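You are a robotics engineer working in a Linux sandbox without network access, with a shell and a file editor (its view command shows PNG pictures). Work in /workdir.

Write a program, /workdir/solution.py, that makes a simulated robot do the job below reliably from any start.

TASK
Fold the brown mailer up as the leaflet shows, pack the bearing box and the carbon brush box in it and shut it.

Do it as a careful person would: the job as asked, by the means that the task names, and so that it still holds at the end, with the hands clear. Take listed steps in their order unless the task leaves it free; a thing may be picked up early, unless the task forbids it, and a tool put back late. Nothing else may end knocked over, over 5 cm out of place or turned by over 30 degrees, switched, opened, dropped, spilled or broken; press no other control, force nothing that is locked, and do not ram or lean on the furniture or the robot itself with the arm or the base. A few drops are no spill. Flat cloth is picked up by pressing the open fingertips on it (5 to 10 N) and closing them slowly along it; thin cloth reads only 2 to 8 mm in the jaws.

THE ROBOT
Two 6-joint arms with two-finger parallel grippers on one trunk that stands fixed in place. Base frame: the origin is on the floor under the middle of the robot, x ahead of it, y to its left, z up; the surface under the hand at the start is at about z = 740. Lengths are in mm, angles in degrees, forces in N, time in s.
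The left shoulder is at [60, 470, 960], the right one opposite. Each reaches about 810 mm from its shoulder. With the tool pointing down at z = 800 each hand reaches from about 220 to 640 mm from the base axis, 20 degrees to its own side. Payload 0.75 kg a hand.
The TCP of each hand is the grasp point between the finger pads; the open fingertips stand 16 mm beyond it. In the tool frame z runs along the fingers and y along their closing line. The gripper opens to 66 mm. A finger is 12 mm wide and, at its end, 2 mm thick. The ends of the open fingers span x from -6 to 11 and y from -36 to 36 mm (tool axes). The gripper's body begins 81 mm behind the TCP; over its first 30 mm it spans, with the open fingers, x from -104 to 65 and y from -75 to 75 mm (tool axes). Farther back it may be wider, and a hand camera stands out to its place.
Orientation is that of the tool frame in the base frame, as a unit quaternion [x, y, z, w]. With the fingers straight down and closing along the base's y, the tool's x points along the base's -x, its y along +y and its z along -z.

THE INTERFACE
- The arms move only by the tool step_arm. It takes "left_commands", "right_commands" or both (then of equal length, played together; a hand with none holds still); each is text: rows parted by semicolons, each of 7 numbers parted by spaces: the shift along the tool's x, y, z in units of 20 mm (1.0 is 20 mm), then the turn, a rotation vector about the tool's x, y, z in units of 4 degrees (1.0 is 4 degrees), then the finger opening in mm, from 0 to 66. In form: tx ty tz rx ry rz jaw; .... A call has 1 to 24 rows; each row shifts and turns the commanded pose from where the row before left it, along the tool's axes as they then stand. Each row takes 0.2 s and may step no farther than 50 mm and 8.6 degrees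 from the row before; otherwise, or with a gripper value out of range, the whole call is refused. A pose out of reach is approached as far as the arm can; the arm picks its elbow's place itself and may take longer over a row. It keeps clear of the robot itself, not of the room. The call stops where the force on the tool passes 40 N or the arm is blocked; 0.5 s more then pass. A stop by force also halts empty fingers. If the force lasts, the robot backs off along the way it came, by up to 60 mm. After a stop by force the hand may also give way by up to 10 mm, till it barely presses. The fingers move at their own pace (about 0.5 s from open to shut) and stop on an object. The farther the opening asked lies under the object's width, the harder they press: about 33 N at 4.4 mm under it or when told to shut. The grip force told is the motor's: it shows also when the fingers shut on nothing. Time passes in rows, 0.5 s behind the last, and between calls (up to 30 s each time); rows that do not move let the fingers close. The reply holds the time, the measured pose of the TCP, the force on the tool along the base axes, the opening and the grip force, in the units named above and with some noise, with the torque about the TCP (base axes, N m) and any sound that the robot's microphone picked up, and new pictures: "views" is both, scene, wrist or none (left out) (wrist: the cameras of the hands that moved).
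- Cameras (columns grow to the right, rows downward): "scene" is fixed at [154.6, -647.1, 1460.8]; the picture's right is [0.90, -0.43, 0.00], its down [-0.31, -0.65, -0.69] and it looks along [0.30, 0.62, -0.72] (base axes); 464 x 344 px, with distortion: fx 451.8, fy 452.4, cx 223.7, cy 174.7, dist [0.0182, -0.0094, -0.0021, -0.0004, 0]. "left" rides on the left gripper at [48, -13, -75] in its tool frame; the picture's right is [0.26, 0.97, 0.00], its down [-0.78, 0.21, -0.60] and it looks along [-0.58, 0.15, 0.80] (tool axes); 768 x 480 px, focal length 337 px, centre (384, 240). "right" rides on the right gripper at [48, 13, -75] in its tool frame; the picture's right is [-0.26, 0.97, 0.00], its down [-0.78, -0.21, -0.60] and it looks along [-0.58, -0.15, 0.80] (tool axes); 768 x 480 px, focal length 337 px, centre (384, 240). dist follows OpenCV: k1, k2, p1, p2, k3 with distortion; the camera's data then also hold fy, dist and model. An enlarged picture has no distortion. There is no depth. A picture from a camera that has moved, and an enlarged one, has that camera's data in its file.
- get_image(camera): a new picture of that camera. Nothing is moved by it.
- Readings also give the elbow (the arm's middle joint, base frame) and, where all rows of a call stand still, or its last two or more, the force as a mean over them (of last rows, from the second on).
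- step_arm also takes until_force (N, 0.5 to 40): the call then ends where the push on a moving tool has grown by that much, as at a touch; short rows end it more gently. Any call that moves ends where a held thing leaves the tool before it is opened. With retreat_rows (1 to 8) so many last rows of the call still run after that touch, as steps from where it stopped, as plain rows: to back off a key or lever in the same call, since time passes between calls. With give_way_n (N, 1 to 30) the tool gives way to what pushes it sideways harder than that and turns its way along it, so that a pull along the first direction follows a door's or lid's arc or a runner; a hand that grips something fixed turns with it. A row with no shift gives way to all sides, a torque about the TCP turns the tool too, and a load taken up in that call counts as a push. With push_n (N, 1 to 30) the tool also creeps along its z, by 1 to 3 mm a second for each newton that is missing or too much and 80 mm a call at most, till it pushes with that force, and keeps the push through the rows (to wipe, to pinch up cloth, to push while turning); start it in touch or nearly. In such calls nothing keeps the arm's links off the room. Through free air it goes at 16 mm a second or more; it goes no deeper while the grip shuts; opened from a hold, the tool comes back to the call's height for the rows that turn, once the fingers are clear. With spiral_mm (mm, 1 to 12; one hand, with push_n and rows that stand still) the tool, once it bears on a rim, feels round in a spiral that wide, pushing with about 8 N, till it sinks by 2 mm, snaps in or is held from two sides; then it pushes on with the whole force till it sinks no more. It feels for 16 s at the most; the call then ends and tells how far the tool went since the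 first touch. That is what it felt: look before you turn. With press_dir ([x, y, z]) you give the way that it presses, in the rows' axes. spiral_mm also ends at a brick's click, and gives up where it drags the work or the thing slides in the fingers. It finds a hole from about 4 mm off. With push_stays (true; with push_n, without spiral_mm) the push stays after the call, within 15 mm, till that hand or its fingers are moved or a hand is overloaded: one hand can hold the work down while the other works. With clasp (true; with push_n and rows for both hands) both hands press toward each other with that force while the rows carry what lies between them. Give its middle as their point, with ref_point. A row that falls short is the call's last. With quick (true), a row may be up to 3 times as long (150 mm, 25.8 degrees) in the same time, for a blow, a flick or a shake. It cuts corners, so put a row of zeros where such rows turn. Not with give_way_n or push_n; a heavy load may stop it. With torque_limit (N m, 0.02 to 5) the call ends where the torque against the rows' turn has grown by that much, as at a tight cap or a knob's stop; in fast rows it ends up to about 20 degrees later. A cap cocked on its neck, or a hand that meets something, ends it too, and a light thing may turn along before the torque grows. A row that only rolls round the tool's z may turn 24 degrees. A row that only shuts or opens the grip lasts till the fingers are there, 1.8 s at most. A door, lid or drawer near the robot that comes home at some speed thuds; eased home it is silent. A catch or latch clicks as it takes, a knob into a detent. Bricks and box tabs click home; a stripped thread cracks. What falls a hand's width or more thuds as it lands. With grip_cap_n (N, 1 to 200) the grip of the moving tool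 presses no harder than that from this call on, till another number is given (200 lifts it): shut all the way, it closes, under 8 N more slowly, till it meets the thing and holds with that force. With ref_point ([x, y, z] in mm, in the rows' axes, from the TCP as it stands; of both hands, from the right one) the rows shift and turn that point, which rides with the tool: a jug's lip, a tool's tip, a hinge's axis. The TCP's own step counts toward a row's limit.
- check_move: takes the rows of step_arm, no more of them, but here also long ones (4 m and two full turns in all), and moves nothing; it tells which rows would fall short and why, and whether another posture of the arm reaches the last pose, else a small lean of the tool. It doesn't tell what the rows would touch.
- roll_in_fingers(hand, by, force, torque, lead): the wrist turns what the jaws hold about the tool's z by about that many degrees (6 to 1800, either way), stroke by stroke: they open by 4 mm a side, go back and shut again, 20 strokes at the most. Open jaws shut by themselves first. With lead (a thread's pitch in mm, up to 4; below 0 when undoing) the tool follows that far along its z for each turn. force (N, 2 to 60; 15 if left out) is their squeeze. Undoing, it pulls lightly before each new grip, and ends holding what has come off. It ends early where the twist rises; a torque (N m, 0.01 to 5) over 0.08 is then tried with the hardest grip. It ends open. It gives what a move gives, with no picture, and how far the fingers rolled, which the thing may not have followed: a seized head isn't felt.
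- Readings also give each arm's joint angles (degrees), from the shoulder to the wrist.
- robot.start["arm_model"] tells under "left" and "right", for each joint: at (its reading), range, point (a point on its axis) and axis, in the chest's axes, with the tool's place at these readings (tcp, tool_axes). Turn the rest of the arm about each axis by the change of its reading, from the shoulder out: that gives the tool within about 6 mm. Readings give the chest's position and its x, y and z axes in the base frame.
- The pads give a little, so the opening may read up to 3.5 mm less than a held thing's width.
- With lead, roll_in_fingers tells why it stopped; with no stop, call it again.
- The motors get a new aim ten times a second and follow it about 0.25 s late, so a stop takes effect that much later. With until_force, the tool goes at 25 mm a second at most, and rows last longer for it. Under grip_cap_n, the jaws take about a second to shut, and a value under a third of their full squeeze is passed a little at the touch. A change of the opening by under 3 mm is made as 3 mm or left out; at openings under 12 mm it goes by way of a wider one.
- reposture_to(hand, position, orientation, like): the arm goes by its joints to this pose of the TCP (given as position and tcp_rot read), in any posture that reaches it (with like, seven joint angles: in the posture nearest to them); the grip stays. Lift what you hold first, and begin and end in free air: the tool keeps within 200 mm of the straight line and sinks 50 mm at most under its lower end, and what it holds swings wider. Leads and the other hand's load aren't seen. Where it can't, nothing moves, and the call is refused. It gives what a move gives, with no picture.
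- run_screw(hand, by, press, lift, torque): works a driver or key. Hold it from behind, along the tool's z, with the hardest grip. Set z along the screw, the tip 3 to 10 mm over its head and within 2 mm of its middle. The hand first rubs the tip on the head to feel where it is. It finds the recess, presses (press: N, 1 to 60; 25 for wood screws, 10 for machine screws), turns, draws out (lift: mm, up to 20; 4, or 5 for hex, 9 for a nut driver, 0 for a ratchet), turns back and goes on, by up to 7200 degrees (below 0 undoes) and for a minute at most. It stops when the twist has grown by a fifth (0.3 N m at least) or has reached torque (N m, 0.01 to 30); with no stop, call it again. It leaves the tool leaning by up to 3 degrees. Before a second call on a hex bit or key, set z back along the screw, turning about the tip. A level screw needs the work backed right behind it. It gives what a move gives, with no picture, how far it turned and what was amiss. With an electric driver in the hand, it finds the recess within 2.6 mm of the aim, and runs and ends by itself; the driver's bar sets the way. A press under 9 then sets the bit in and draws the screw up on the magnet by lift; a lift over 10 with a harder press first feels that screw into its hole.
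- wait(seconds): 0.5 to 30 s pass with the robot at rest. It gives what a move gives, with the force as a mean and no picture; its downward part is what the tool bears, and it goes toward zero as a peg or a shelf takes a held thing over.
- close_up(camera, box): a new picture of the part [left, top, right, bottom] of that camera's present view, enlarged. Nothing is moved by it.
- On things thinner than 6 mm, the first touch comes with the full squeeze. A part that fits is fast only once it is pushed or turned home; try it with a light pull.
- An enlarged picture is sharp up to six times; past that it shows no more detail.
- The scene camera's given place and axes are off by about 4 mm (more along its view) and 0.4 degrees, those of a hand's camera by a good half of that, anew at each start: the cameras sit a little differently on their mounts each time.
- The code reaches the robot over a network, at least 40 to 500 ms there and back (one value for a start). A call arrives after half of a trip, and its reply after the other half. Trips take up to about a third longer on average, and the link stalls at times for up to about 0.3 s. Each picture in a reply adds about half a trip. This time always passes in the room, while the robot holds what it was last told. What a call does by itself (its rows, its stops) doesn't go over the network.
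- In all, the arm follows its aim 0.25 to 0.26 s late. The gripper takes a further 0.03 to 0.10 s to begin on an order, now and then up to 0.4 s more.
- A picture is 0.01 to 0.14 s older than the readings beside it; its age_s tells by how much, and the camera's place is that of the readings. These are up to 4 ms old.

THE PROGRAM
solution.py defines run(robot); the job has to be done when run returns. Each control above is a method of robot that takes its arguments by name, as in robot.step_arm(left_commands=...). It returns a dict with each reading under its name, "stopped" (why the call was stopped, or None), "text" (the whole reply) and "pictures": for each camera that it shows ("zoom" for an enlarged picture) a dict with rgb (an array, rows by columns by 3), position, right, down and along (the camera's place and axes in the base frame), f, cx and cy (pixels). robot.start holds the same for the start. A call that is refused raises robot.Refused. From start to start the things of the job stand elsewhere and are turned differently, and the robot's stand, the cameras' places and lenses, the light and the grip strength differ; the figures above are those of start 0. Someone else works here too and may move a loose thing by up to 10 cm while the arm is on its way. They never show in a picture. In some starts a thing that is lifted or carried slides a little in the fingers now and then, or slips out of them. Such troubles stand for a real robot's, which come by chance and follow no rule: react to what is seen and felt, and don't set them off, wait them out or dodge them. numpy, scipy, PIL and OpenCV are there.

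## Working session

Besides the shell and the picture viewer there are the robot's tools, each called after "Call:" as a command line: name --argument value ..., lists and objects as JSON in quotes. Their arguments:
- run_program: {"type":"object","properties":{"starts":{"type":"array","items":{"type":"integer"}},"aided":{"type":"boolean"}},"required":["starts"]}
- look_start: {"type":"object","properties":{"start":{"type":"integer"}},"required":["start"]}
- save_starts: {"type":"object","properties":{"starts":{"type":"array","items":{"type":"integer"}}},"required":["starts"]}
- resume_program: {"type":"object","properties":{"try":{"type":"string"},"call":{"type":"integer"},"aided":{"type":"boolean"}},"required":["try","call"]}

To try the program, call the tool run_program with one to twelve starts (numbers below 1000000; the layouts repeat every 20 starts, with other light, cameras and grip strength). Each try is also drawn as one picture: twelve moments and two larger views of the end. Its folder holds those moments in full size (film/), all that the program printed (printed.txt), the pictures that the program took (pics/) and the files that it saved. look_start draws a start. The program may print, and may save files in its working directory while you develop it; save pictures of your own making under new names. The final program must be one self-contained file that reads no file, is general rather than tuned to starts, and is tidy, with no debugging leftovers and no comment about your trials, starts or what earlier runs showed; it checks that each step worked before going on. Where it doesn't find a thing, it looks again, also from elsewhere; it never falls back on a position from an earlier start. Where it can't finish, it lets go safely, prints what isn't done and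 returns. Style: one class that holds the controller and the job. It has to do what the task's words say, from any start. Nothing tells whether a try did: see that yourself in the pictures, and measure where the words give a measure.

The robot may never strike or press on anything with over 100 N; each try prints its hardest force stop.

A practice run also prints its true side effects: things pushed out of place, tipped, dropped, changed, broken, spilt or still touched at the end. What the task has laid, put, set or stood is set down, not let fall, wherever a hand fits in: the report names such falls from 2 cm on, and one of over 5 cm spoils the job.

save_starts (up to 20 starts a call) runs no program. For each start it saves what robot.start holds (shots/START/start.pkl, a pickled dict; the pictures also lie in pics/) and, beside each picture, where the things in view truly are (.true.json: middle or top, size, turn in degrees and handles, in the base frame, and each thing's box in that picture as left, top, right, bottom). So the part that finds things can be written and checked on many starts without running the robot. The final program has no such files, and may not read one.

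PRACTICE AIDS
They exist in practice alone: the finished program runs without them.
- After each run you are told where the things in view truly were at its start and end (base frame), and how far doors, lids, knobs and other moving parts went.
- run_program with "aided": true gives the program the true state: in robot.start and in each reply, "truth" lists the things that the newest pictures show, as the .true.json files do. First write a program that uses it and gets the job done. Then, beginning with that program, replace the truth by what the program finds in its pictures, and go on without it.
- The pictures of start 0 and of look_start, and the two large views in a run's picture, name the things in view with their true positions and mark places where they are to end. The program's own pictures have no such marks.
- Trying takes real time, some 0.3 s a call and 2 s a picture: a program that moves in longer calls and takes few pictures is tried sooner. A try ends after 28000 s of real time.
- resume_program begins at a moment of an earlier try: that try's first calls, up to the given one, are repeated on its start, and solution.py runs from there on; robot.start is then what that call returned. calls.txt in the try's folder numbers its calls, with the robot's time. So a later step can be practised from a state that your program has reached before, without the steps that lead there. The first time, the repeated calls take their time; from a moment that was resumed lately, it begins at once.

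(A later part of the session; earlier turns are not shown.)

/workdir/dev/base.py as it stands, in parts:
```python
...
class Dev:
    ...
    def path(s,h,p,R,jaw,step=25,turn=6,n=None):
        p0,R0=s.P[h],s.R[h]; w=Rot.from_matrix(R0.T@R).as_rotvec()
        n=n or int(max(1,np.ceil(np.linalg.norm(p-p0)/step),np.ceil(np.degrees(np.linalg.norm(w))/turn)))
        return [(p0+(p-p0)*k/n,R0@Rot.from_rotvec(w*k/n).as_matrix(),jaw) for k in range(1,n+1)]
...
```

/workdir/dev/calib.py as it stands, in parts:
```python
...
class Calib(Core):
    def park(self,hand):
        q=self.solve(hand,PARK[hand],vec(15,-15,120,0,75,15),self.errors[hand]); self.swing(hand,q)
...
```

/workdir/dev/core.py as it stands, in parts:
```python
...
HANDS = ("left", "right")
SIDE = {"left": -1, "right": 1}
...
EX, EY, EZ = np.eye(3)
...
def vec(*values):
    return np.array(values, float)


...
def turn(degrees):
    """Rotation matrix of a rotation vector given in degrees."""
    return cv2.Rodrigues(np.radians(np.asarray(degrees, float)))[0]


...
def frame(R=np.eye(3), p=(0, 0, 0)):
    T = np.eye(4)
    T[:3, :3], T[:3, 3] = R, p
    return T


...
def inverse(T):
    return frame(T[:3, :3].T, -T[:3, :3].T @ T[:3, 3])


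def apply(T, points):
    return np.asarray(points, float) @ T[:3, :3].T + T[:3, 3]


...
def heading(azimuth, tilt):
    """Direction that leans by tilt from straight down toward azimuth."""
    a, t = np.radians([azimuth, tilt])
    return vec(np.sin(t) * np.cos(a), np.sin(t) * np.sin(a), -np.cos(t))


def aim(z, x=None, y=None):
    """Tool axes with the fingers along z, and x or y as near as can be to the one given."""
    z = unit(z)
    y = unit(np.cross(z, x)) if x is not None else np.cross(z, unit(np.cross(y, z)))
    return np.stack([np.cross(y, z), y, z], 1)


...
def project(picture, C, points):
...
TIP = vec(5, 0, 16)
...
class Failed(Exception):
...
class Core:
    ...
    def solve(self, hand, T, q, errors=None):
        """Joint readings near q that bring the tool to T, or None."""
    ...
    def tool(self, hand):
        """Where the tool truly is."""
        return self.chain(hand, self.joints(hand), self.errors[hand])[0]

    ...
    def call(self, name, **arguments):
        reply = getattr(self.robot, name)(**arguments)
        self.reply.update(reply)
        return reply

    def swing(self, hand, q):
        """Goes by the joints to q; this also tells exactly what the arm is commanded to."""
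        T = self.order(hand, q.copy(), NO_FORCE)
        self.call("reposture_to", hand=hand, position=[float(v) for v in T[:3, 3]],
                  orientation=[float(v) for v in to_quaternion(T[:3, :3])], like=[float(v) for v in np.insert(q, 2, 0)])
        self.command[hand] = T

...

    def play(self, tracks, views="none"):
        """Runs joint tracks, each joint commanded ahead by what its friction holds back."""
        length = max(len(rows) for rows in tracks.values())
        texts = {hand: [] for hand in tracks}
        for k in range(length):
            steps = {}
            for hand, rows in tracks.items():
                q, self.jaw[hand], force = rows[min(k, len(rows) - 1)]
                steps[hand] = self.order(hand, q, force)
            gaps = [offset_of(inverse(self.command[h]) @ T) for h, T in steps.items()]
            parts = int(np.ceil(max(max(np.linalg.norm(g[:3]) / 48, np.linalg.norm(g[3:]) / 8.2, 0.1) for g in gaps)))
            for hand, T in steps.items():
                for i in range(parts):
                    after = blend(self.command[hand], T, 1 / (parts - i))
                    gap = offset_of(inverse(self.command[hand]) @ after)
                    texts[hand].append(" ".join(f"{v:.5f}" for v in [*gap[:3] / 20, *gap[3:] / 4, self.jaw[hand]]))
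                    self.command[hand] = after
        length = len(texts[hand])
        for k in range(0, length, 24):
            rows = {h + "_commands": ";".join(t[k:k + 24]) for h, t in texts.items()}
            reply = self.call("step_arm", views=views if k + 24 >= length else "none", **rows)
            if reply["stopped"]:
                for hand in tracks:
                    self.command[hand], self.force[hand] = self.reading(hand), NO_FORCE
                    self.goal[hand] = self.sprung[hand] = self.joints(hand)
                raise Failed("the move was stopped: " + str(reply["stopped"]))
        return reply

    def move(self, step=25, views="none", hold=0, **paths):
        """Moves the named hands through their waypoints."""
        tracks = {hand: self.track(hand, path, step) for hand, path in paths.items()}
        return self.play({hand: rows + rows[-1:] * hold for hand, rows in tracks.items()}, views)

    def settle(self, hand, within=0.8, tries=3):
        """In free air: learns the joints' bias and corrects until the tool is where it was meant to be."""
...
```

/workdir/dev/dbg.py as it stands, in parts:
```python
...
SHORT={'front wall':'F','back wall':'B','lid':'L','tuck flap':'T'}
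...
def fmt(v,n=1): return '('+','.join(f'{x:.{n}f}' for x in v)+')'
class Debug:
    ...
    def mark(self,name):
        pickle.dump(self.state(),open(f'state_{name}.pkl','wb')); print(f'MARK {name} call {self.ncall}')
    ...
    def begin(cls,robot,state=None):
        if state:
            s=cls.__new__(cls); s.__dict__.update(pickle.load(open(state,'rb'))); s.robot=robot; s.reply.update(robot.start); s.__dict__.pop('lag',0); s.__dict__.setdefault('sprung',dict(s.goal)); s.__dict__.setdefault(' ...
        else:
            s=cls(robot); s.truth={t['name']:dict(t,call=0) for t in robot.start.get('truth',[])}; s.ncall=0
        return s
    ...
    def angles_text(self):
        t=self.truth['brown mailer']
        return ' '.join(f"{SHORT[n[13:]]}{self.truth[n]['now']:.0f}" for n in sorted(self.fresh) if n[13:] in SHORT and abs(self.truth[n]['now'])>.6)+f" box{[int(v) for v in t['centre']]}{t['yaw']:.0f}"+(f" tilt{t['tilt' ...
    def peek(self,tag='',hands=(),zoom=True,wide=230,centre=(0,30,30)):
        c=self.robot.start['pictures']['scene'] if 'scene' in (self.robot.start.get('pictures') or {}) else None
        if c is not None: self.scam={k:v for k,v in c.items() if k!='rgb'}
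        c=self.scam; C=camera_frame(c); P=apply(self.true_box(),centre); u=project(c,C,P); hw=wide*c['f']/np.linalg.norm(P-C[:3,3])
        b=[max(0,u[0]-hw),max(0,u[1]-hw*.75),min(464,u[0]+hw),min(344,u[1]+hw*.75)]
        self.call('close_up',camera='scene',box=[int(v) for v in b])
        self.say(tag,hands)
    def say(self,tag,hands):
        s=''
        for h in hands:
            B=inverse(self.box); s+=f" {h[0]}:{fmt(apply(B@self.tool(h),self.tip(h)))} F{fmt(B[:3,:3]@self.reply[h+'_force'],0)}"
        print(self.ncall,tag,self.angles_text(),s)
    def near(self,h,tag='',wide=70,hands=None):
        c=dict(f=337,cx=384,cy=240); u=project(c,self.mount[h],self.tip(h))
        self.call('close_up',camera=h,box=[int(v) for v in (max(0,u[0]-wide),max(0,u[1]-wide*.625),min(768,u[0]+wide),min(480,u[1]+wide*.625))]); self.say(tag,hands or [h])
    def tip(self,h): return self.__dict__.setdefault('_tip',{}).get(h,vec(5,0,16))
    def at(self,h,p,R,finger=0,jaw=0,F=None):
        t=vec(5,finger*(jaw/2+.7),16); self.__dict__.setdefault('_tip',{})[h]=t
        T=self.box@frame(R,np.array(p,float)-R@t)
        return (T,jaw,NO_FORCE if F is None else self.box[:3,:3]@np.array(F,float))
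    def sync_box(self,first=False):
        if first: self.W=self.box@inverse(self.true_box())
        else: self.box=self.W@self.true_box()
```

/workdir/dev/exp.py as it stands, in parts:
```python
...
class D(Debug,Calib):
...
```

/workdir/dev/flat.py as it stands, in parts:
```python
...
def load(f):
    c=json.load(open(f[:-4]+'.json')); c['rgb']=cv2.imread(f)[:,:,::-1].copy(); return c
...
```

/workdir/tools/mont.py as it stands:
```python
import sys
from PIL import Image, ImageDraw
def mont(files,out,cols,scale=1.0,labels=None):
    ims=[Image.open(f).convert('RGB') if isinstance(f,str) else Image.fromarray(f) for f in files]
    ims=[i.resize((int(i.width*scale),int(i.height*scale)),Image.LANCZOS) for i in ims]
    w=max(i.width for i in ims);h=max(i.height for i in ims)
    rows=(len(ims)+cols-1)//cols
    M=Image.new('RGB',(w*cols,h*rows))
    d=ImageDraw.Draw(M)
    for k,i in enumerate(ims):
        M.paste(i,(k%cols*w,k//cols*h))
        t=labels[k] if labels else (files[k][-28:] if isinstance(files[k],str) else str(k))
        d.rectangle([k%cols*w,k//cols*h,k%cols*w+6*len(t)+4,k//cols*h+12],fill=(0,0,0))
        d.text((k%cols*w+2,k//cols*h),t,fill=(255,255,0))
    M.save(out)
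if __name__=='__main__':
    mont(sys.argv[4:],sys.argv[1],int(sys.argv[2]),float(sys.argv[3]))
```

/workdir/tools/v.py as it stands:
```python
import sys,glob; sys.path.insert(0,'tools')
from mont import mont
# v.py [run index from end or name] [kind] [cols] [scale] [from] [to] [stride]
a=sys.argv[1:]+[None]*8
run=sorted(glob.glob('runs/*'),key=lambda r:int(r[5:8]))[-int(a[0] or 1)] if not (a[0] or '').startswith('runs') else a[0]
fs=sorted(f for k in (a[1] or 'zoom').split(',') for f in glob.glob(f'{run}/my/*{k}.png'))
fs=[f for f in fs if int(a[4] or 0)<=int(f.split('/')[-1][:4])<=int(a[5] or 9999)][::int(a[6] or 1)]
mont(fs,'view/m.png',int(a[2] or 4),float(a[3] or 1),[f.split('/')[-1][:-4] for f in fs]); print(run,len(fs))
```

View /workdir/start0/pics/000_scene.png

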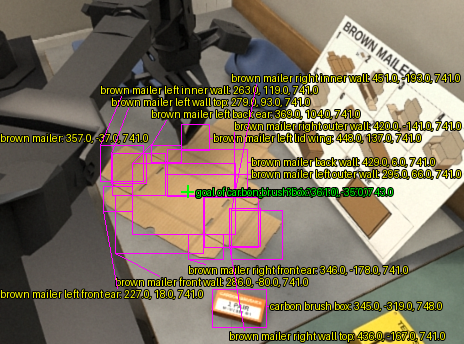

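```bash
cd /workdir && python - <<'E'
import re
s=open('dev/core.py').read()
s=s.replace('def play(self, tracks, views="none"):','def play(self, tracks, views="none", **options):')
s=s.replace('else "none", **rows)','else "none", **rows, **options)')
s=s.replace('def move(self, step=25, views="none", hold=0, **paths):','def move(self, step=25, views="none", hold=0, cap=None, **paths):')
s=s.replace('''        return self.play({hand: rows + rows[-1:] * hold for hand, rows in tracks.items()}, views)''','''        options = {} if cap is None else dict(grip_cap_n=cap)
        return self.play({hand: rows + rows[-1:] * hold for hand, rows in tracks.items()}, views, **options)''')
open('dev/core.py','w').write(s)
E
cat >> dev/exp.py <<'E'
    def ang(d,n):
        for k,v in SHORT.items():
            if v==n: return d.truth['brown mailer '+k]['now']
    def lever(d,h,P,o,span,top,peaks,A=16,cap=9,drop=3,tilt=0,twist=0,gap=4,watch=('B','rbe'),back=0):
        "top tip at P on the held side, edge finger span further along o"
        P=np.array(P,float); o=turn(EZ*twist)@o; ax=np.cross(o,EZ); R0=turn(o*tilt)@aim(-EZ,y=-top*o)
        lean=-np.degrees(drop/(span+2))
        def w(an,jaw,F=None,up=0,cmd=None):
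            t=vec(5,top*(jaw/2+.7),16); Rr=turn(ax*(an+lean))@R0
            low=5.25*abs(np.sin(np.radians(tilt)))
            T,_,f=d.at(h,P+(up+low)*EZ-.7*o,Rr,top,jaw,F); return T,jaw if cmd is None else cmd,f
        j0=min(66,span+gap); F=(0,0,-A); out=[]
        def look(t):
            d.call('get_image',camera=h); B=inverse(d.box)@d.tool(h); wd=d.reply[h+'_grip_width']
            a,b=[apply(B,vec(5,s*top*wd/2,16)) for s in(1,-1)]
            out.append(f"{t}: w{wd} f{d.reply[h+'_finger_force']} top{fmt(a[1:])} edge{fmt(b[1:])} Fz{d.reply[h+'_force'][2]:.0f} "+' '.join(f"{n}={d.ang(n):.1f}" for n in watch))
        d.move(**{h:[w(0,j0,up=40),w(0,j0,up=6)]},cap=cap); d.settle(h)
        d.move(**{h:[w(0,j0),w(0,j0,F=F)]},step=4)
        d.move(**{h:[w(0,span,F=F,cmd=0)]},step=4,hold=6); look('shut')
        a0=0
        for pk in peaks:
            d.move(**{h:[w(a,span,F=F,cmd=0) for a in np.linspace(a0,pk,5)[1:]]},step=6); look(f'a{pk}'); a0=pk
        d.move(**{h:[w(back,span,F=F,cmd=0)]},step=8); d.move(**{h:[w(back,span,F=(0,0,-3),cmd=66)]},hold=2); d.move(**{h:[w(back,66,up=40)]},step=15,cap=200)
        d.call('get_image',camera=h); d.sync_box(); print(' | '.join(out),'| end',d.angles_text())
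E
cat > solution.py <<'E'
import sys; sys.path.insert(0,'/workdir/dev')
from exp import *
def run(robot):
    d=D.begin(robot,'/workdir/runs/010_start17/state_cal.pkl')
    for kw in (dict(cap=9,drop=3),dict(cap=6,drop=3),dict(cap=14,drop=3,A=20),dict(cap=9,drop=4.5),dict(cap=9,drop=3,tilt=-25)):
        print(kw)
        try: d.lever(R,(102,50,3),EY,58.5,1,[6,14],**kw)
        except Failed as e: print(e)
E
```

```text
(no output)
```

Call:
resume_program --try "runs/010_start17" --call 42 --aided true

```text
start 17: the program ran to its end; ended at 134 s after 56 calls; force stops 1, the hardest at 40 N; side effects: none; picture: runs/021_start17/film.png
truly, at the start (base frame, mm): brown mailer middle [345.0, 23.0, 741.0], turned -87.0 degrees; bearing box middle [443.0, 352.0, 749.0], turned 171.0 degrees; brown mailer inside top [349.0, 24.0, 743.0], turned -87.0 degrees; carbon brush box middle [431.0, -275.0, 748.0], turned 22.0 degrees; brown mailer right outer wall middle [352.0, -97.0, 741.0], turned to -0.0 degrees (shut 90.0, open 0.0); brown mailer right wall top middle [354.0, -128.0, 741.0], turned to 0.0 degrees (shut 90.0, open 0.0); brown mailer right inner wall middle [356.0, -159.0, 741.0], turned to 0.0 degrees (shut 90.0, open 0.0); brown mailer right front ear middle [269.0, -96.0, 741.0], turned to -0.0 degrees (shut 90.0, open 0.0); brown mailer right back ear middle [434.0, -86.0, 741.0], turned to 0.0 degrees (shut 90.0, open 0.0); brown mailer front wall middle [262.0, 19.0, 741.0], turned to 0.0 degrees (shut 90.0, open 0.0); brown mailer back wall middle [429.0, 28.0, 741.0], turned to -0.0 degrees (shut 90.0, open 0.0); brown mailer left inner wall middle [335.0, 205.0, 741.0], turned to 0.0 degrees (shut 90.0, open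 0.0); brown mailer right lid wing middle [518.0, -69.0, 741.0], turned to 0.0 degrees (shut 90.0, open 0.0); brown mailer left wall top middle [337.0, 175.0, 741.0], turned to 0.0 degrees (shut 90.0, open 0.0); brown mailer left back ear middle [421.0, 143.0, 741.0], turned to 0.0 degrees (shut 90.0, open 0.0); brown mailer left outer wall middle [338.0, 144.0, 741.0], turned to -0.0 degrees (shut 90.0, open 0.0)
truly, at the end (base frame, mm): brown mailer middle [370.0, 14.0, 742.0], turned -73.0 degrees; bearing box middle [443.0, 352.0, 749.0], turned 171.0 degrees; brown mailer inside top [373.0, 16.0, 743.0], turned -73.0 degrees; carbon brush box middle [431.0, -275.0, 748.0], turned 22.0 degrees; brown mailer right back ear middle [482.0, -72.0, 742.0], turned to 0.0 degrees (shut 90.0, open 0.0); brown mailer right outer wall middle [404.0, -102.0, 742.0], turned to 0.0 degrees (shut 90.0, open 0.0); brown mailer right wall top middle [413.0, -131.0, 742.0], turned to 0.0 degrees (shut 90.0, open 0.0); brown mailer right lid wing middle [559.0, -36.0, 742.0], turned to 0.6 degrees (shut 90.0, open 0.0); brown mailer back wall middle [450.0, 38.0, 742.0], turned to -0.0 degrees (shut 90.0, open 0.0); brown mailer right inner wall middle [422.0, -160.0, 742.0], turned to -0.0 degrees (shut 90.0, open 0.0); brown mailer lid middle [529.0, 62.0, 742.0], turned to 0.0 degrees (shut 90.0, open 0.0); brown mailer right front ear middle [323.0, -119.0, 742.0], turned to 0.2 degrees (shut 90.0, open 0.0); brown mailer front wall middle [289.0, -10.0, 742.0], turned to 0.1 degrees (shut 90.0, open 0.0); brown mailer tuck flap middle [605.0, 84.0, 742.0], turned to -0.0 degrees (shut 90.0, open 0.0); brown mailer left back ear middle [416.0, 148.0, 742.0], turned to 0.1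 degrees (shut 90.0, open 0.0); brown mailer left lid wing middle [501.0, 160.0, 742.0], turned to 0.0 degrees (shut 90.0, open 0.0)
truly, parts that move: brown mailer right outer wall turns from 90 (shut) to 0 (open) degrees: -0 at the start, -0 to 0.4 on the way, 0 at the end; brown mailer right wall top turns from 90 (shut) to 0 (open) degrees: 0 at the start, 0 to 0 on the way, 0 at the end; brown mailer right inner wall turns from 90 (shut) to 0 (open) degrees: 0 at the start, 0 to 0 on the way, -0 at the end; brown mailer right front ear turns from 90 (shut) to 0 (open) degrees: -0 at the start, -0 to 0.2 on the way, 0.2 at the end; brown mailer right back ear turns from 90 (shut) to 0 (open) degrees: 0 at the start, -0.2 to 1.4 on the way, 0 at the end; brown mailer front wall turns from 90 (shut) to 0 (open) degrees: 0 at the start, 0 to 0.2 on the way, 0.1 at the end; brown mailer back wall turns from 90 (shut) to 0 (open) degrees: -0 at the start, -0.2 to 5.8 on the way, -0 at the end; brown mailer left inner wall turns from 90 (shut) to 0 (open) degrees: 0 at the start, 0 to 0 on the way, 0 at the end
{'cap': 9, 'drop': 3}
shut: w53.2 f8.0 top(51.8,3.3) edge(104.9,0.5) Fz13 B=0.0 rbe=0.0 | a6: w53.0 f7.3 top(51.9,3.1) edge(104.8,5.7) Fz11 B=5.8 rbe=1.4 | a14: w49.5 f0.1 top(52.3,3.3) edge(100.9,12.4) Fz6 B=0.2 rbe=0.5 | end  box[362, 22, 742]-83
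{'cap': 6, 'drop': 3}
the move was stopped: stopped in row 2 (right hand): the force on the tool passed its limit at 40 N (the readings are from after the stop); the commanded pose is now the measured one
{'cap': 14, 'drop': 3, 'A': 20}
shut: w14.5 f2.0 top(73.3,3.8) edge(87.8,3.2) Fz10 B=-0.0 rbe=-0.0 | a6: w0.0 f9.4 top(78.7,3.1) edge(78.7,3.1) Fz7 B=-0.0 rbe=-0.0 | a14: w0.0 f9.5 top(76.5,3.3) edge(76.5,3.3) Fz7 B=-0.0 rbe=-0.0 | end  box[362, 20, 742]-79
{'cap': 9, 'drop': 4.5}
shut: w39.2 f6.3 top(60.7,3.0) edge(99.8,0.3) Fz4 B=0.0 rbe=-0.1 | a6: w34.2 f8.2 top(61.7,3.7) edge(95.9,4.7) Fz7 B=2.0 rbe=-0.2 | a14: w9.5 f0.9 top(68.5,4.2) edge(77.9,5.7) Fz0 B=0.0 rbe=-0.0 | end  box[370, 14, 742]-73
{'cap': 9, 'drop': 3, 'tilt': -25}
the right hand can't reach [471. -50. 796.]
```

```bash
cd /workdir && cat > tools/log.py <<'E'
import sys,glob,pickle; sys.path.insert(0,'dev')
import numpy as np
from core import *
np.set_printoptions(suppress=True,precision=1,linewidth=200)
a=sys.argv[1:]+[None]*5
run=sorted(glob.glob('runs/*'),key=lambda r:int(r[5:8]))[-int(a[0] or 1)] if not (a[0] or '').startswith('runs') else a[0]
f=open(run+'/log.pkl','rb')
while 1:
    try: e=pickle.load(f)
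    except EOFError: break
    if not int(a[2] or 0)<=e['n']<=int(a[3] or 9999) or e['name'] in('get_image','close_up'): continue
    r=e['reply']; s=f"{e['n']} {e['name'][:4]} t{r.get('time_s')}"
    for h in HANDS:
        if h[0] in (a[1] or 'lr'):
            s+=f" | rows{len(e['args'].get(h+'_commands','').split(';'))} p{np.array(r[h+'_position'])} c-p{e['command'][h][:3,3]-r[h+'_position']} F{np.array(r[h+'_force']).round()} w{r[h+'_grip_width']} f{r[h+'_finger_force']}"
    print(s,r.get('stopped') or '')
E
python tools/log.py 1 r 43 62; python tools/v.py 1 right 3 0.6 0 56
```

```text
43 step t66.8 | rows21 p[429.1 -65.  759.9] c-p[1.7 4.5 4.7] F[-1. -3.  2.] w63.0 f0.0 
44 step t67.7 | rows1 p[430.9 -63.4 759.6] c-p[5.  4.8 9.5] F[-4. -4.  2.] w63.0 f0.2 
45 step t68.7 | rows1 p[432.7 -63.1 762.1] c-p[ 9.2  8.7 33. ] F[-1. -1. -2.] w63.0 f0.0 
46 step t69.7 | rows1 p[433.2 -62.4 763.7] c-p[ 4.4  7.2 26.6] F[ 5.  5. -2.] w63.0 f0.0 
47 step t71.5 | rows5 p[431.9 -63.3 755.8] c-p[ -7.9  -4.5 -13.8] F[ 5.  4. 18.] w63.0 f0.0 
48 step t73.7 | rows7 p[429. -65. 756.] c-p[-3.4  1.1 -0.2] F[ 7.  5. 13.] w53.2 f8.0 
50 step t75.6 | rows4 p[427.  -63.8 759.6] c-p[-3.6 -0.3 -0.3] F[ 6.  5. 11.] w53.0 f7.3 
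52 step t77.6 | rows4 p[422.3 -62.  764.1] c-p[-3.5 -0.9 -0.7] F[4. 4. 6.] w49.5 f0.1 
54 step t79.4 | rows3 p[427.2 -63.2 757.7] c-p[ -0.   -4.4 -11.3] F[-1. -0. 13.] w13.0 f0.1 
55 step t81.2 | rows5 p[431.5 -62.9 762.6] c-p[ 7.4  6.3 20.8] F[-2. -3. -1.] w66.0 f0.1 
56 step t82.6 | rows3 p[434.6 -63.9 794.3] c-p[ 8.7  7.  34.8] F[-0. -1. -2.] w66.0 f0.1 
58 step t84.4 | rows3 p[451.9 -61.9 758.5] c-p[6.1 3.6 7.1] F[-5. -5.  1.] w63.0 f0.1 
59 step t85.4 | rows1 p[455.1 -57.8 761.7] c-p[5.8 4.1 8.7] F[-5. -5.  2.] w63.0 f0.0 
60 step t87.2 | rows5 p[455.5 -57.4 755.6] c-p[ -5.1  -6.6 -14.3] F[ 6.  8. 16.] w63.0 f0.1 
61 step t89.4 | rows7 p[453.8 -57.9 755.9] c-p[-4.4  0.1 -0.1] F[10.  7. 10.] w57.0 f4.5 
runs/021_start17 3
```

View /workdir/view/m.png

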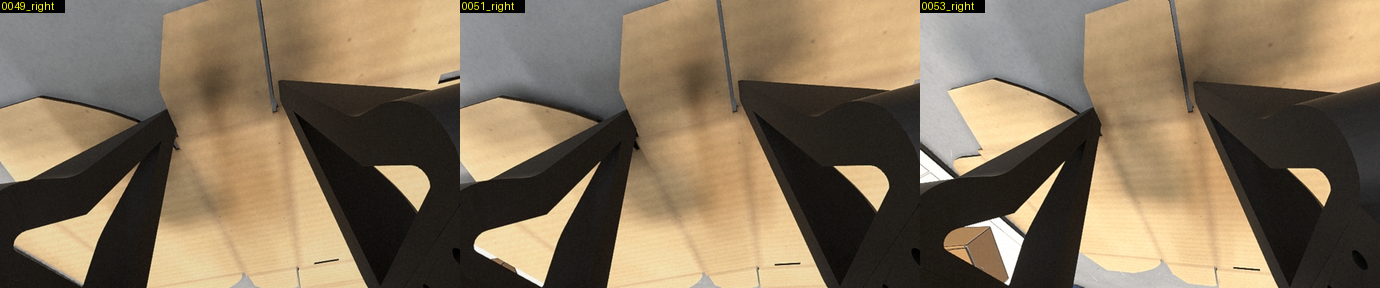

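```bash
cd /workdir && python tools/log.py 1 r 61 100; sed -n 60,66p runs/021_start17/calls.txt | cut -c1-400
```

```text
61 step t89.4 | rows7 p[453.8 -57.9 755.9] c-p[-4.4  0.1 -0.1] F[10.  7. 10.] w57.0 f4.5 
63 step t92.5 | rows4 p[445.3 -57.6 759. ] c-p[ 1.9 -0.8  0.2] F[-3. -2.  7.] w41.0 f1.9 
65 step t94.5 | rows4 p[437.5 -55.  761.3] c-p[ 4.9 -2.5  1.8] F[-3.  2. 12.] w20.5 f2.1 
67 step t96.4 | rows3 p[443.9 -56.7 756.8] c-p[  6.8  -5.3 -10.9] F[-14. -10.  20.] w0.0 f0.0 
68 step t97.5 | rows5 p[439.  -53.7 759. ] c-p[23.9  2.3 26.3] F[2. 4. 1.] w46.2 f0.1 stopped in row 2 (right hand): the force on the tool passed its limit at 40 N (the readings are from after the stop); the commanded pose is now the measured one
69 step t99.4 | rows6 p[459.8 -55.4 774.2] c-p[-1.4 -2.3 -8.4] F[-1. -1.  1.] w62.0 f0.1 
70 step t100.4 | rows1 p[459.6 -54.3 773.4] c-p[-3.8 -1.7 -9. ] F[ 0. -0.  1.] w62.0 f0.1 
71 step t101.5 | rows1 p[458.3 -55.6 770.5] c-p[-4.7 -0.8 -7.4] F[0. 1. 1.] w62.0 f0.0 
72 step t102.4 | rows1 p[457.8 -55.7 770.2] c-p[-5.7 -0.5 -7.5] F[-3. -4.  2.] w62.0 f0.1 
73 step t104.5 | rows6 p[455.2 -57.3 758.2] c-p[-11.4  -6.9 -24.7] F[ 5.  4. 16.] w62.0 f0.1 
74 step t106.6 | rows7 p[454.3 -58.9 757.8] c-p[ -9.5  -2.4 -12.8] F[ 9.  5. 10.] w14.5 f2.0 
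76 step t108.6 | rows4 p[450.8 -59.1 758.3] c-p[ -8.4  -3.  -10.1] F[8. 7. 7.] w0.0 f9.4 
78 step t110.6 | rows4 p[445.8 -58.9 759.5] c-p[-8.2 -2.7 -7.2] F[7. 7. 7.] w0.0 f9.5 
80 step t112.4 | rows3 p[450.1 -60.3 757.2] c-p[ -3.4  -4.4 -19.1] F[-8. -7. 12.] w0.0 f9.5 
81 step t114.2 | rows5 p[456.  -57.4 763.5] c-p[ 5.   5.3 18.4] F[ 3.  2. -2.] w65.8 f0.0 
82 step t115.5 | rows3 p[459.7 -56.3 806.7] c-p[ 5.5  4.5 21.2] F[-1. -1. -2.] w65.8 f0.1 
84 step t117.3 | rows3 p[462.7 -53.1 770.2] c-p[-0.8 -0.  -8.6] F[-3. -4.  1.] w62.8 f0.2 
85 step t118.3 | rows1 p[464.9 -50.4 772.4] c-p[-2.9  1.2 -5.7] F[-6. -7.  1.] w62.8 f0.1 
86 step t119.2 | rows1 p[463.  -50.4 767.6] c-p[-4.1  0.2 -6. ] F[2. 3. 2.] w62.8 f0.0 
87 step t120.3 | rows1 p[463.6 -49.9 770.8] c-p[-0.8 -0.3 -4.3] F[-6. -7.  1.] w62.8 f0.1 
88 step t122.0 | rows5 p[460.5 -52.6 756.1] c-p[ -7.2  -5.9 -19. ] F[ 2.  2. 12.] w62.8 f0.1 
89 step t124.2 | rows7 p[460.3 -53.9 755.6] c-p[-6.5  0.2 -3.7] F[5. 3. 4.] w39.2 f6.3 
91 step t126.2 | rows4 p[457.2 -54.3 759.2] c-p[-5.5 -0.4 -4. ] F[7. 7. 7.] w34.2 f8.2 
93 step t128.7 | rows4 p[448.8 -53.7 760.9] c-p[-1.8 -0.7 -1.9] F[1. 0. 0.] w9.5 f0.9 
95 step t130.5 | rows3 p[456.6 -54.  757.1] c-p[ -1.8  -4.2 -15.3] F[-7. -7.  8.] w0.0 f11.3 
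96 step t132.2 | rows5 p[463.3 -50.6 766.3] c-p[ 3.6  3.1 15.6] F[-3. -2. -2.] w66.0 f0.1 
97 step t133.6 | rows3 p[466.4 -50.7 805.3] c-p[ 4.7  3.6 22.7] F[-0. -1. -3.] w66.0 f0.0 
60 87.2 s step_arm
61 89.4 s step_arm
62 89.6 s get_image
63 92.5 s step_arm
64 92.8 s get_image
65 94.5 s step_arm
66 94.8 s get_image
```

```bash
cd /workdir && cat >> dev/exp.py <<'E'
    def lever2(d,h,P,o,span,top,peak,N=18,cap0=5,cap=12,drop=3,tilt=0,twist=0,gap=4,watch=('B',),back=0,da=3):
        P=np.array(P,float); o=turn(EZ*twist)@o; ax=np.cross(o,EZ); R0=turn(o*tilt)@aim(-EZ,y=-top*o)
        lean=-np.degrees(drop/(span+2))
        def w(an,jaw,A=0,up=0,cmd=None):
            Rr=turn(ax*(an+lean))@R0; low=5.25*abs(np.sin(np.radians(tilt)))
            T,_,f=d.at(h,P+(up+low)*EZ-.7*o,Rr,top,jaw,(0,0,-A)); return T,jaw if cmd is None else cmd,f
        j0=min(66,span+gap); out=[]; A=N*.7
        def note(t): out.append(f"{t}:{d.reply[h+'_grip_width']}/{d.reply[h+'_finger_force']:.0f}/{d.reply[h+'_force'][2]:.0f}")
        d.move(**{h:[w(0,j0,up=40),w(0,j0,up=8)]},cap=cap0); d.move(**{h:[w(0,j0,up=3)]},step=2)
        d.move(**{h:[w(0,j0),w(0,j0,A)]},step=4); note('dn')
        d.move(**{h:[w(0,span,A,cmd=0)]},step=4,hold=6); note('shut')
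        for a in np.arange(1.5,peak+.1,da):
            A=np.clip(A+.7*(N-d.reply[h+'_force'][2]),N-8,N+12)
            d.move(**{h:[w(a,span,A,cmd=0)]},step=4,cap=cap0 if a<2 else cap); note(f'{a:.0f}')
            if d.reply[h+'_grip_width']<span-12: break
        d.call('get_image',camera=h); out.append(d.angles_text()); wd=d.reply[h+'_grip_width']
        d.move(**{h:[w(a,span,A,cmd=wd+3)]},hold=1,cap=200); d.move(**{h:[w(a,span,0,up=3,cmd=wd+3)]},step=4); d.move(**{h:[w(a,66,up=6),w(a,66,up=50)]},step=10)
        d.call('get_image',camera=h); d.sync_box(); print(' '.join(out),f'A{A:.0f} | end',d.angles_text())
E
cat > solution.py <<'E'
import sys; sys.path.insert(0,'/workdir/dev')
from exp import *
def run(robot):
    d=D.begin(robot,'/workdir/runs/010_start17/state_cal.pkl')
    for kw in (dict(cap=8),dict(cap=14),dict(cap=11,tilt=-20),dict(cap=18,N=24),dict(cap=11,drop=2)):
        print(kw)
        try: d.lever2(L,(-102,50,3),EY,58,-1,17,**kw)
        except Failed as e: print(e); break
E
```

```text
(no output)
```

Call:
resume_program --try "runs/010_start17" --call 42 --aided true

```text
start 17: the program ran to its end; ended at 169 s after 75 calls; force stops 0; side effects: none; picture: runs/022_start17/film.png
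truly, at the start (base frame, mm): brown mailer middle [345.0, 23.0, 741.0], turned -87.0 degrees; bearing box middle [443.0, 352.0, 749.0], turned 171.0 degrees; brown mailer inside top [349.0, 24.0, 743.0], turned -87.0 degrees; carbon brush box middle [431.0, -275.0, 748.0], turned 22.0 degrees; brown mailer right outer wall middle [352.0, -97.0, 741.0], turned to -0.0 degrees (shut 90.0, open 0.0); brown mailer right wall top middle [354.0, -128.0, 741.0], turned to 0.0 degrees (shut 90.0, open 0.0); brown mailer right inner wall middle [356.0, -159.0, 741.0], turned to 0.0 degrees (shut 90.0, open 0.0); brown mailer right front ear middle [269.0, -96.0, 741.0], turned to -0.0 degrees (shut 90.0, open 0.0); brown mailer right back ear middle [434.0, -86.0, 741.0], turned to 0.0 degrees (shut 90.0, open 0.0); brown mailer front wall middle [262.0, 19.0, 741.0], turned to 0.0 degrees (shut 90.0, open 0.0); brown mailer back wall middle [429.0, 28.0, 741.0], turned to -0.0 degrees (shut 90.0, open 0.0); brown mailer left inner wall middle [335.0, 205.0, 741.0], turned to 0.0 degrees (shut 90.0, open 0.0); brown mailer right lid wing middle [518.0, -69.0, 741.0], turned to 0.0 degrees (shut 90.0, open 0.0); brown mailer left wall top middle [337.0, 175.0, 741.0], turned to 0.0 degrees (shut 90.0, open 0.0); brown mailer left back ear middle [421.0, 143.0, 741.0], turned to 0.0 degrees (shut 90.0, open 0.0); brown mailer left outer wall middle [338.0, 144.0, 741.0], turned to -0.0 degrees (shut 90.0, open 0.0)
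truly, at the end (base frame, mm): brown mailer middle [330.0, 23.0, 742.0], turned -84.0 degrees; bearing box middle [443.0, 352.0, 749.0], turned 171.0 degrees; brown mailer inside top [334.0, 24.0, 743.0], turned -84.0 degrees; carbon brush box middle [431.0, -275.0, 748.0], turned 22.0 degrees; brown mailer left back ear middle [401.0, 146.0, 743.0], turned to -0.0 degrees (shut 90.0, open 0.0); brown mailer left outer wall middle [319.0, 144.0, 742.0], turned to -0.0 degrees (shut 90.0, open 0.0); brown mailer left lid wing middle [487.0, 141.0, 747.0], turned to 0.1 degrees (shut 90.0, open 0.0); brown mailer back wall middle [414.0, 32.0, 743.0], turned to 3.2 degrees (shut 90.0, open 0.0); brown mailer lid middle [496.0, 40.0, 747.0], turned to -1.2 degrees (shut 90.0, open 0.0); brown mailer tuck flap middle [574.0, 47.0, 749.0], turned to 0.2 degrees (shut 90.0, open 0.0); brown mailer front wall middle [247.0, 15.0, 742.0], turned to 0.3 degrees (shut 90.0, open 0.0); black plug middle [310.0, -368.0, 770.0], turned -90.0 degrees; green plug middle [348.0, -368.0, 770.0], turned -90.0 degrees; brown plug middle [386.0, -368.0, 770.0], turned -90.0 degrees; brown mailer right back ear middle [424.0, -83.0, 743.0], turned to 0.0 degrees (shut 90.0, open 0.0); brown mailer right lid wing middle [507.0, -62.0, 747.0], turned to 0.0 degrees (shut 90.0, open 0.0)
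truly, parts that move: brown mailer right outer wall turns from 90 (shut) to 0 (open) degrees: -0 at the start, -0 to -0 on the way, -0 at the end; brown mailer right wall top turns from 90 (shut) to 0 (open) degrees: 0 at the start, 0 to 0 on the way, 0 at the end; brown mailer right inner wall turns from 90 (shut) to 0 (open) degrees: 0 at the start, 0 to 0 on the way, 0 at the end; brown mailer right front ear turns from 90 (shut) to 0 (open) degrees: -0 at the start, -0 to -0 on the way, -0 at the end; brown mailer right back ear turns from 90 (shut) to 0 (open) degrees: 0 at the start, 0 to 0 on the way, 0 at the end; brown mailer front wall turns from 90 (shut) to 0 (open) degrees: 0 at the start, 0 to 0.3 on the way, 0.3 at the end; brown mailer back wall turns from 90 (shut) to 0 (open) degrees: -0 at the start, -0 to 19.9 on the way, 3.2 at the end; brown mailer left inner wall turns from 90 (shut) to 0 (open) degrees: 0 at the start, 0 to 0 on the way, -0 at the end
{'cap': 8}
dn:62.5/0/15 shut:56.8/4/5 2:56.8/3/22 4:56.5/9/14 8:56.2/8/14 10:56.2/7/16 14:56.0/7/17 16:56.0/7/18 B15 lbe11 box[346, 23, 742]-86 A26 | end B1 L-1 box[342, 23, 742]-86
{'cap': 14}
dn:61.2/0/22 shut:56.5/5/6 2:56.0/5/22 4:55.8/12/14 8:55.5/12/15 10:55.5/11/15 14:55.2/11/17 16:55.0/13/17 B17 lbe10 L-1 box[342, 23, 742]-86 A26 | end B1 box[338, 23, 742]-86
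{'cap': 11, 'tilt': -20}
dn:62.8/0/16 shut:56.2/4/6 2:56.0/3/23 4:55.8/10/12 8:55.5/10/14 10:55.5/9/15 14:55.2/10/16 16:55.0/9/18 B15 lbe9 lo1 box[335, 25, 743]-86 tilt1 A28 | end  box[332, 25, 742]-86
{'cap': 18, 'N': 24}
dn:62.5/0/21 shut:60.5/5/10 2:60.5/5/30 4:60.0/16/15 8:60.0/16/17 10:59.8/15/20 14:59.5/15/23 16:59.2/14/22 B18 lbe10 lo1 box[334, 23, 743]-85 tilt1 A36 | end B2 box[331, 24, 742]-85
{'cap': 11, 'drop': 2}
dn:63.0/0/17 shut:61.0/5/9 2:61.0/6/14 4:60.8/10/15 8:60.5/9/16 10:60.2/10/18 14:60.0/10/17 16:59.5/10/18 B20 lbe11 lo1 box[332, 23, 743]-85 tilt1 A26 | end B3 L-1 box[330, 23, 742]-84
```

```bash
cd /workdir
cat > dev/job.py <<'E'
from calib import *

OTHER = dict(left="right", right="left")


def cos_sin(degrees):
    return np.cos(np.radians(degrees)), np.sin(np.radians(degrees))


def lean(azimuth, tilt):
    """Way of the fingers when the wrist lies toward azimuth from their tips, tilt from straight above."""
    return heading(azimuth + 180, tilt)


class Job(Calib):
    def at(self, hand, tip, z, x, jaw=0.0, finger=None, push=0.0, order=None):
        """Waypoint with a fingertip at tip: all in the mailer's frame as for the right hand, mirrored for the left.

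        finger is the side on which the meant finger lies, order what the jaws are told if that is not jaw."""
        mirror = vec(SIDE[hand], 1, 1)
        R = aim(mirror * z, x=mirror * x)
        point = TIP + (0 if finger is None else EY * np.sign(R[:, 1] @ (mirror * finger)) * jaw / 2)
        self.__dict__.setdefault('_tip', {})[hand] = point
        return self.box @ frame(R, mirror * tip - R @ point), jaw if order is None else order, -push * EZ

    def posture(self, hand, waypoints):
        """Joint readings at the first waypoint from which the arm can pass through them all."""
        found = []
        for roll, spin in ((0, 0), (0, 130), (0, -130), (80, 0), (-80, 0), (80, 130), (-80, 130), (80, -130), (-80, -130)):
            q = first = self.solve(hand, waypoints[0][0], vec(45, 15, 90, roll, 65, spin), self.errors[hand])
            if q is None or any(np.abs(q - known).max() < 1 for _, known in found):
                continue
            cost = abs(q[3]) + 3 * (q[4] < 0) * 60 + 0.1 * abs(q[5])
            for T, _, _ in waypoints[1:]:
                q = self.solve(hand, T, q, self.errors[hand])
                if q is None:
                    break
            found.append((cost if q is not None else np.inf, first))
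            if found[-1][0] < 100:
                break
        if not found or min(cost for cost, _ in found) == np.inf:
            raise Failed(f"the {hand} hand can't reach its work")
        return min(found, key=lambda f: f[0])[1]

    def travel(self, hand, waypoints):
        self.swing(hand, self.posture(hand, waypoints))

    def bear(self, hand, waypoint, weight, **options):
        """Goes to the waypoint pressing down, and corrects the push by what the last move felt."""
        T, jaw, _ = waypoint
        push = -self.force[hand][2]
        push = np.clip(push + 0.6 * (weight - self.reply[hand + "_force"][2]), weight - 7, weight + 11) if push else 0.8 * weight
        self.move(step=6, **{hand: [(T, jaw, -push * EZ)]}, **options)

    def crease(self, hand, tip, out, span, peak, camera, inset=0.0):
        """Starts a flat panel: one fingertip presses near its crease, the other pinches its edge, and the hand rolls."""
        axis = np.cross(out, EZ)

        def pose(angle, jaw, up=0.0, order=None):
            R = turn(axis * (angle - np.degrees(2.6 / span)))
            return self.at(hand, tip + turn(axis * angle) @ out * inset - out * inset + up * EZ, R @ -EZ, camera, jaw, -out, order=order)

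        wide = min(66, span + 4.5)
        self.travel(hand, [pose(0, wide, 110), pose(0, wide), pose(peak, span)])
        self.move(cap=5, **{hand: [pose(0, wide, 40), pose(0, wide, 8)]})
        self.move(step=2, **{hand: [pose(0, wide, 3), pose(0, wide)]})
        self.bear(hand, pose(0, wide), 16)
        self.bear(hand, pose(0, span, order=0), 18, hold=6)
        log = [self.reply[hand + '_grip_width']]
        for angle in [2, 5, 8, 12, *np.arange(peak, 14, -6)[::-1]]:
            self.bear(hand, pose(angle, span, order=0), 18, cap=5 if angle < 3 else 13)
            log.append(f"{angle}:{self.reply[hand + '_grip_width']:.0f}/{self.reply[hand + '_finger_force']:.0f}/{self.reply[hand + '_force'][2]:.0f}")
            if self.reply[hand + "_grip_width"] < span - 14:
                break
        print(*log); self.call('get_image', camera=hand); self.say('peak', [])
        wide = min(66, self.reply[hand + "_grip_width"] + 12)
        self.bear(hand, pose(angle, span, order=wide), 14, cap=200, hold=1)
        self.move(step=5, **{hand: [pose(angle, wide, 5)]})
        self.move(step=15, **{hand: [pose(angle, wide, 30), pose(angle / 2, 66, 110)]})
E
cat > dev/exp.py <<'E'
from dbg import *; from job import *
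L,R='left','right'
class D(Debug,Job):
    at=Job.at
    def ang(d,n):
        for k,v in SHORT.items():
            if v==n: return d.truth['brown mailer '+k]['now']
    def locate(d,h,tag=''):
        d.call('get_image',camera=h); d.sync_box(); d.say(tag,[])
E
cat > solution.py <<'E'
import sys; sys.path.insert(0,'/workdir/dev')
from exp import *
def run(robot):
    d=D.begin(robot,'/workdir/runs/010_start17/state_cal.pkl')
    d.crease(L,vec(102,50,3),EY,58.5,50,EX); d.locate(L,'back')
    d.crease(L,vec(0,-49.5,3),-EY,53,50,EX); d.locate(L,'front')
    d.crease(L,vec(163,0,3),EX,44.4,40,-EY,inset=8); d.locate(L,'left'); d.park(L)
    d.crease(R,vec(163,0,3),EX,44.4,40,-EY,inset=8); d.locate(R,'right'); d.park(R)
    d.peek(); d.mark('pre')
E
```

```text
(no output)
```

Call:
resume_program --try "runs/010_start17" --call 42 --aided true

```text
start 17: the program crashed; ended at 85 s after 15 calls; force stops 0; side effects: none; picture: runs/023_start17/film.png
truly, at the start (base frame, mm): brown mailer middle [345.0, 23.0, 741.0], turned -87.0 degrees; bearing box middle [443.0, 352.0, 749.0], turned 171.0 degrees; brown mailer inside top [349.0, 24.0, 743.0], turned -87.0 degrees; carbon brush box middle [431.0, -275.0, 748.0], turned 22.0 degrees; brown mailer right outer wall middle [352.0, -97.0, 741.0], turned to -0.0 degrees (shut 90.0, open 0.0); brown mailer right wall top middle [354.0, -128.0, 741.0], turned to 0.0 degrees (shut 90.0, open 0.0); brown mailer right inner wall middle [356.0, -159.0, 741.0], turned to 0.0 degrees (shut 90.0, open 0.0); brown mailer right front ear middle [269.0, -96.0, 741.0], turned to -0.0 degrees (shut 90.0, open 0.0); brown mailer right back ear middle [434.0, -86.0, 741.0], turned to 0.0 degrees (shut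 90.0, open 0.0); brown mailer front wall middle [262.0, 19.0, 741.0], turned to 0.0 degrees (shut 90.0, open 0.0); brown mailer back wall middle [429.0, 28.0, 741.0], turned to -0.0 degrees (shut 90.0, open 0.0); brown mailer left inner wall middle [335.0, 205.0, 741.0], turned to 0.0 degrees (shut 90.0, open 0.0); brown mailer right lid wing middle [518.0, -69.0, 741.0], turned to 0.0 degrees (shut 90.0, open 0.0); brown mailer left wall top middle [337.0, 175.0, 741.0], turned to 0.0 degrees (shut 90.0, open 0.0); brown mailer left back ear middle [421.0, 143.0, 741.0], turned to 0.0 degrees (shut 90.0, open 0.0); brown mailer left outer wall middle [338.0, 144.0, 741.0], turned to -0.0 degrees (shut 90.0, open 0.0)
truly, at the end (base frame, mm): brown mailer middle [347.0, 26.0, 742.0], turned -88.0 degrees; bearing box middle [443.0, 352.0, 749.0], turned 171.0 degrees; brown mailer inside top [351.0, 26.0, 743.0], turned -88.0 degrees; carbon brush box middle [431.0, -275.0, 748.0], turned 22.0 degrees; brown mailer left back ear middle [425.0, 144.0, 742.0], turned to 0.3 degrees (shut 90.0, open 0.0); brown mailer left outer wall middle [342.0, 147.0, 742.0], turned to 0.0 degrees (shut 90.0, open 0.0); brown mailer left lid wing middle [510.0, 135.0, 742.0], turned to 0.0 degrees (shut 90.0, open 0.0); brown mailer back wall middle [431.0, 30.0, 742.0], turned to 0.0 degrees (shut 90.0, open 0.0); brown mailer lid middle [513.0, 33.0, 742.0], turned to 0.0 degrees (shut 90.0, open 0.0); black plug middle [310.0, -368.0, 770.0], turned -90.0 degrees; brown mailer left front ear middle [259.0, 138.0, 742.0], turned to 0.6 degrees (shut 90.0, open 0.0); green plug middle [348.0, -368.0, 770.0], turned -90.0 degrees; brown plug middle [386.0, -368.0, 770.0], turned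 -90.0 degrees; brown mailer front wall middle [263.0, 23.0, 742.0], turned to 0.0 degrees (shut 90.0, open 0.0); brown mailer tuck flap middle [592.0, 36.0, 742.0], turned to -0.0 degrees (shut 90.0, open 0.0); blue plug middle [424.0, -368.0, 770.0], turned -90.0 degrees
truly, parts that move: brown mailer right outer wall turns from 90 (shut) to 0 (open) degrees: -0 at the start, -0 to -0 on the way, 0 at the end; brown mailer right wall top turns from 90 (shut) to 0 (open) degrees: 0 at the start, 0 to 0 on the way, 0 at the end; brown mailer right inner wall turns from 90 (shut) to 0 (open) degrees: 0 at the start, 0 to 0 on the way, 0 at the end; brown mailer right front ear turns from 90 (shut) to 0 (open) degrees: -0 at the start, -0 to -0 on the way, -0 at the end; brown mailer right back ear turns from 90 (shut) to 0 (open) degrees: 0 at the start, 0 to 0 on the way, 0 at the end; brown mailer front wall turns from 90 (shut) to 0 (open) degrees: 0 at the start, 0 to 0 on the way, 0 at the end; brown mailer back wall turns from 90 (shut) to 0 (open) degrees: -0 at the start, -0 to 12.1 on the way, 0 at the end; brown mailer left inner wall turns from 90 (shut) to 0 (open) degrees: 0 at the start, 0 to 0 on the way, 0 at the end
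61.5 2:59/6/9 5:59/12/15 8:59/12/16 12:58/11/17 20:10/1/11
53 peak  box[354, 28, 741]-89 
57 back  box[347, 26, 742]-88 
Traceback (most recent call last):
  File "solution.py", line 6, in run
    d.crease(L,vec(0,-49.5,3),-EY,53,50,EX); d.locate(L,'front')
    ~~~~~~~~^^^^^^^^^^^^^^^^^^^^^^^^^^^^^^^
  File "/workdir/dev/job.py", line 64, in crease
    self.travel(hand, [pose(0, wide, 110), pose(0, wide), pose(peak, span)])
    ~~~~~~~~~~~^^^^^^^^^^^^^^^^^^^^^^^^^^^^^^^^^^^^^^^^^^^^^^^^^^^^^^^^^^^^^
  File "/workdir/dev/job.py", line 46, in travel
    self.swing(hand, self.posture(hand, waypoints))
                     ~~~~~~~~~~~~^^^^^^^^^^^^^^^^^
  File "/workdir/dev/job.py", line 42, in posture
    raise Failed(f"the {hand} hand can't reach its work")
core.Failed: the left hand can't reach its work
```

```bash
cd /workdir && python - <<'E'
s=open('dev/job.py').read()
s=s.replace("self.move(step=6, **{hand: [(T, jaw, -push * EZ)]}, **options)","self.move(step=2.5, **{hand: [(T, jaw, -push * EZ)]}, **options)")
s=s.replace("for angle in [2, 5, 8, 12, *np.arange(peak, 14, -6)[::-1]]:","for angle in np.arange(peak, 0, -3)[::-1]:")
s=s.replace("""            if self.reply[hand + "_grip_width"] < span - 14:""","""            if getattr(self,'watch',0) and angle>7: self.near(hand,str(angle),wide=170)
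            if self.reply[hand + "_grip_width"] < span - 14:""")
open('dev/job.py','w').write(s)
s=open('dev/dbg.py').read()
s=s.replace("u=project(c,self.mount[h],self.tip(h))","u=project(c,self.mount[h],self.tip(h)*[1,wide<100,1])")
open('dev/dbg.py','w').write(s)
E
cat > solution.py <<'E'
import sys; sys.path.insert(0,'/workdir/dev')
from exp import *
def run(robot):
    d=D.begin(robot,'/workdir/runs/010_start17/state_cal.pkl'); d.watch=1
    d.crease(L,vec(102,50,3),EY,58.5,50,EX); d.locate(L,'back')
E
```

```text
(no output)
```

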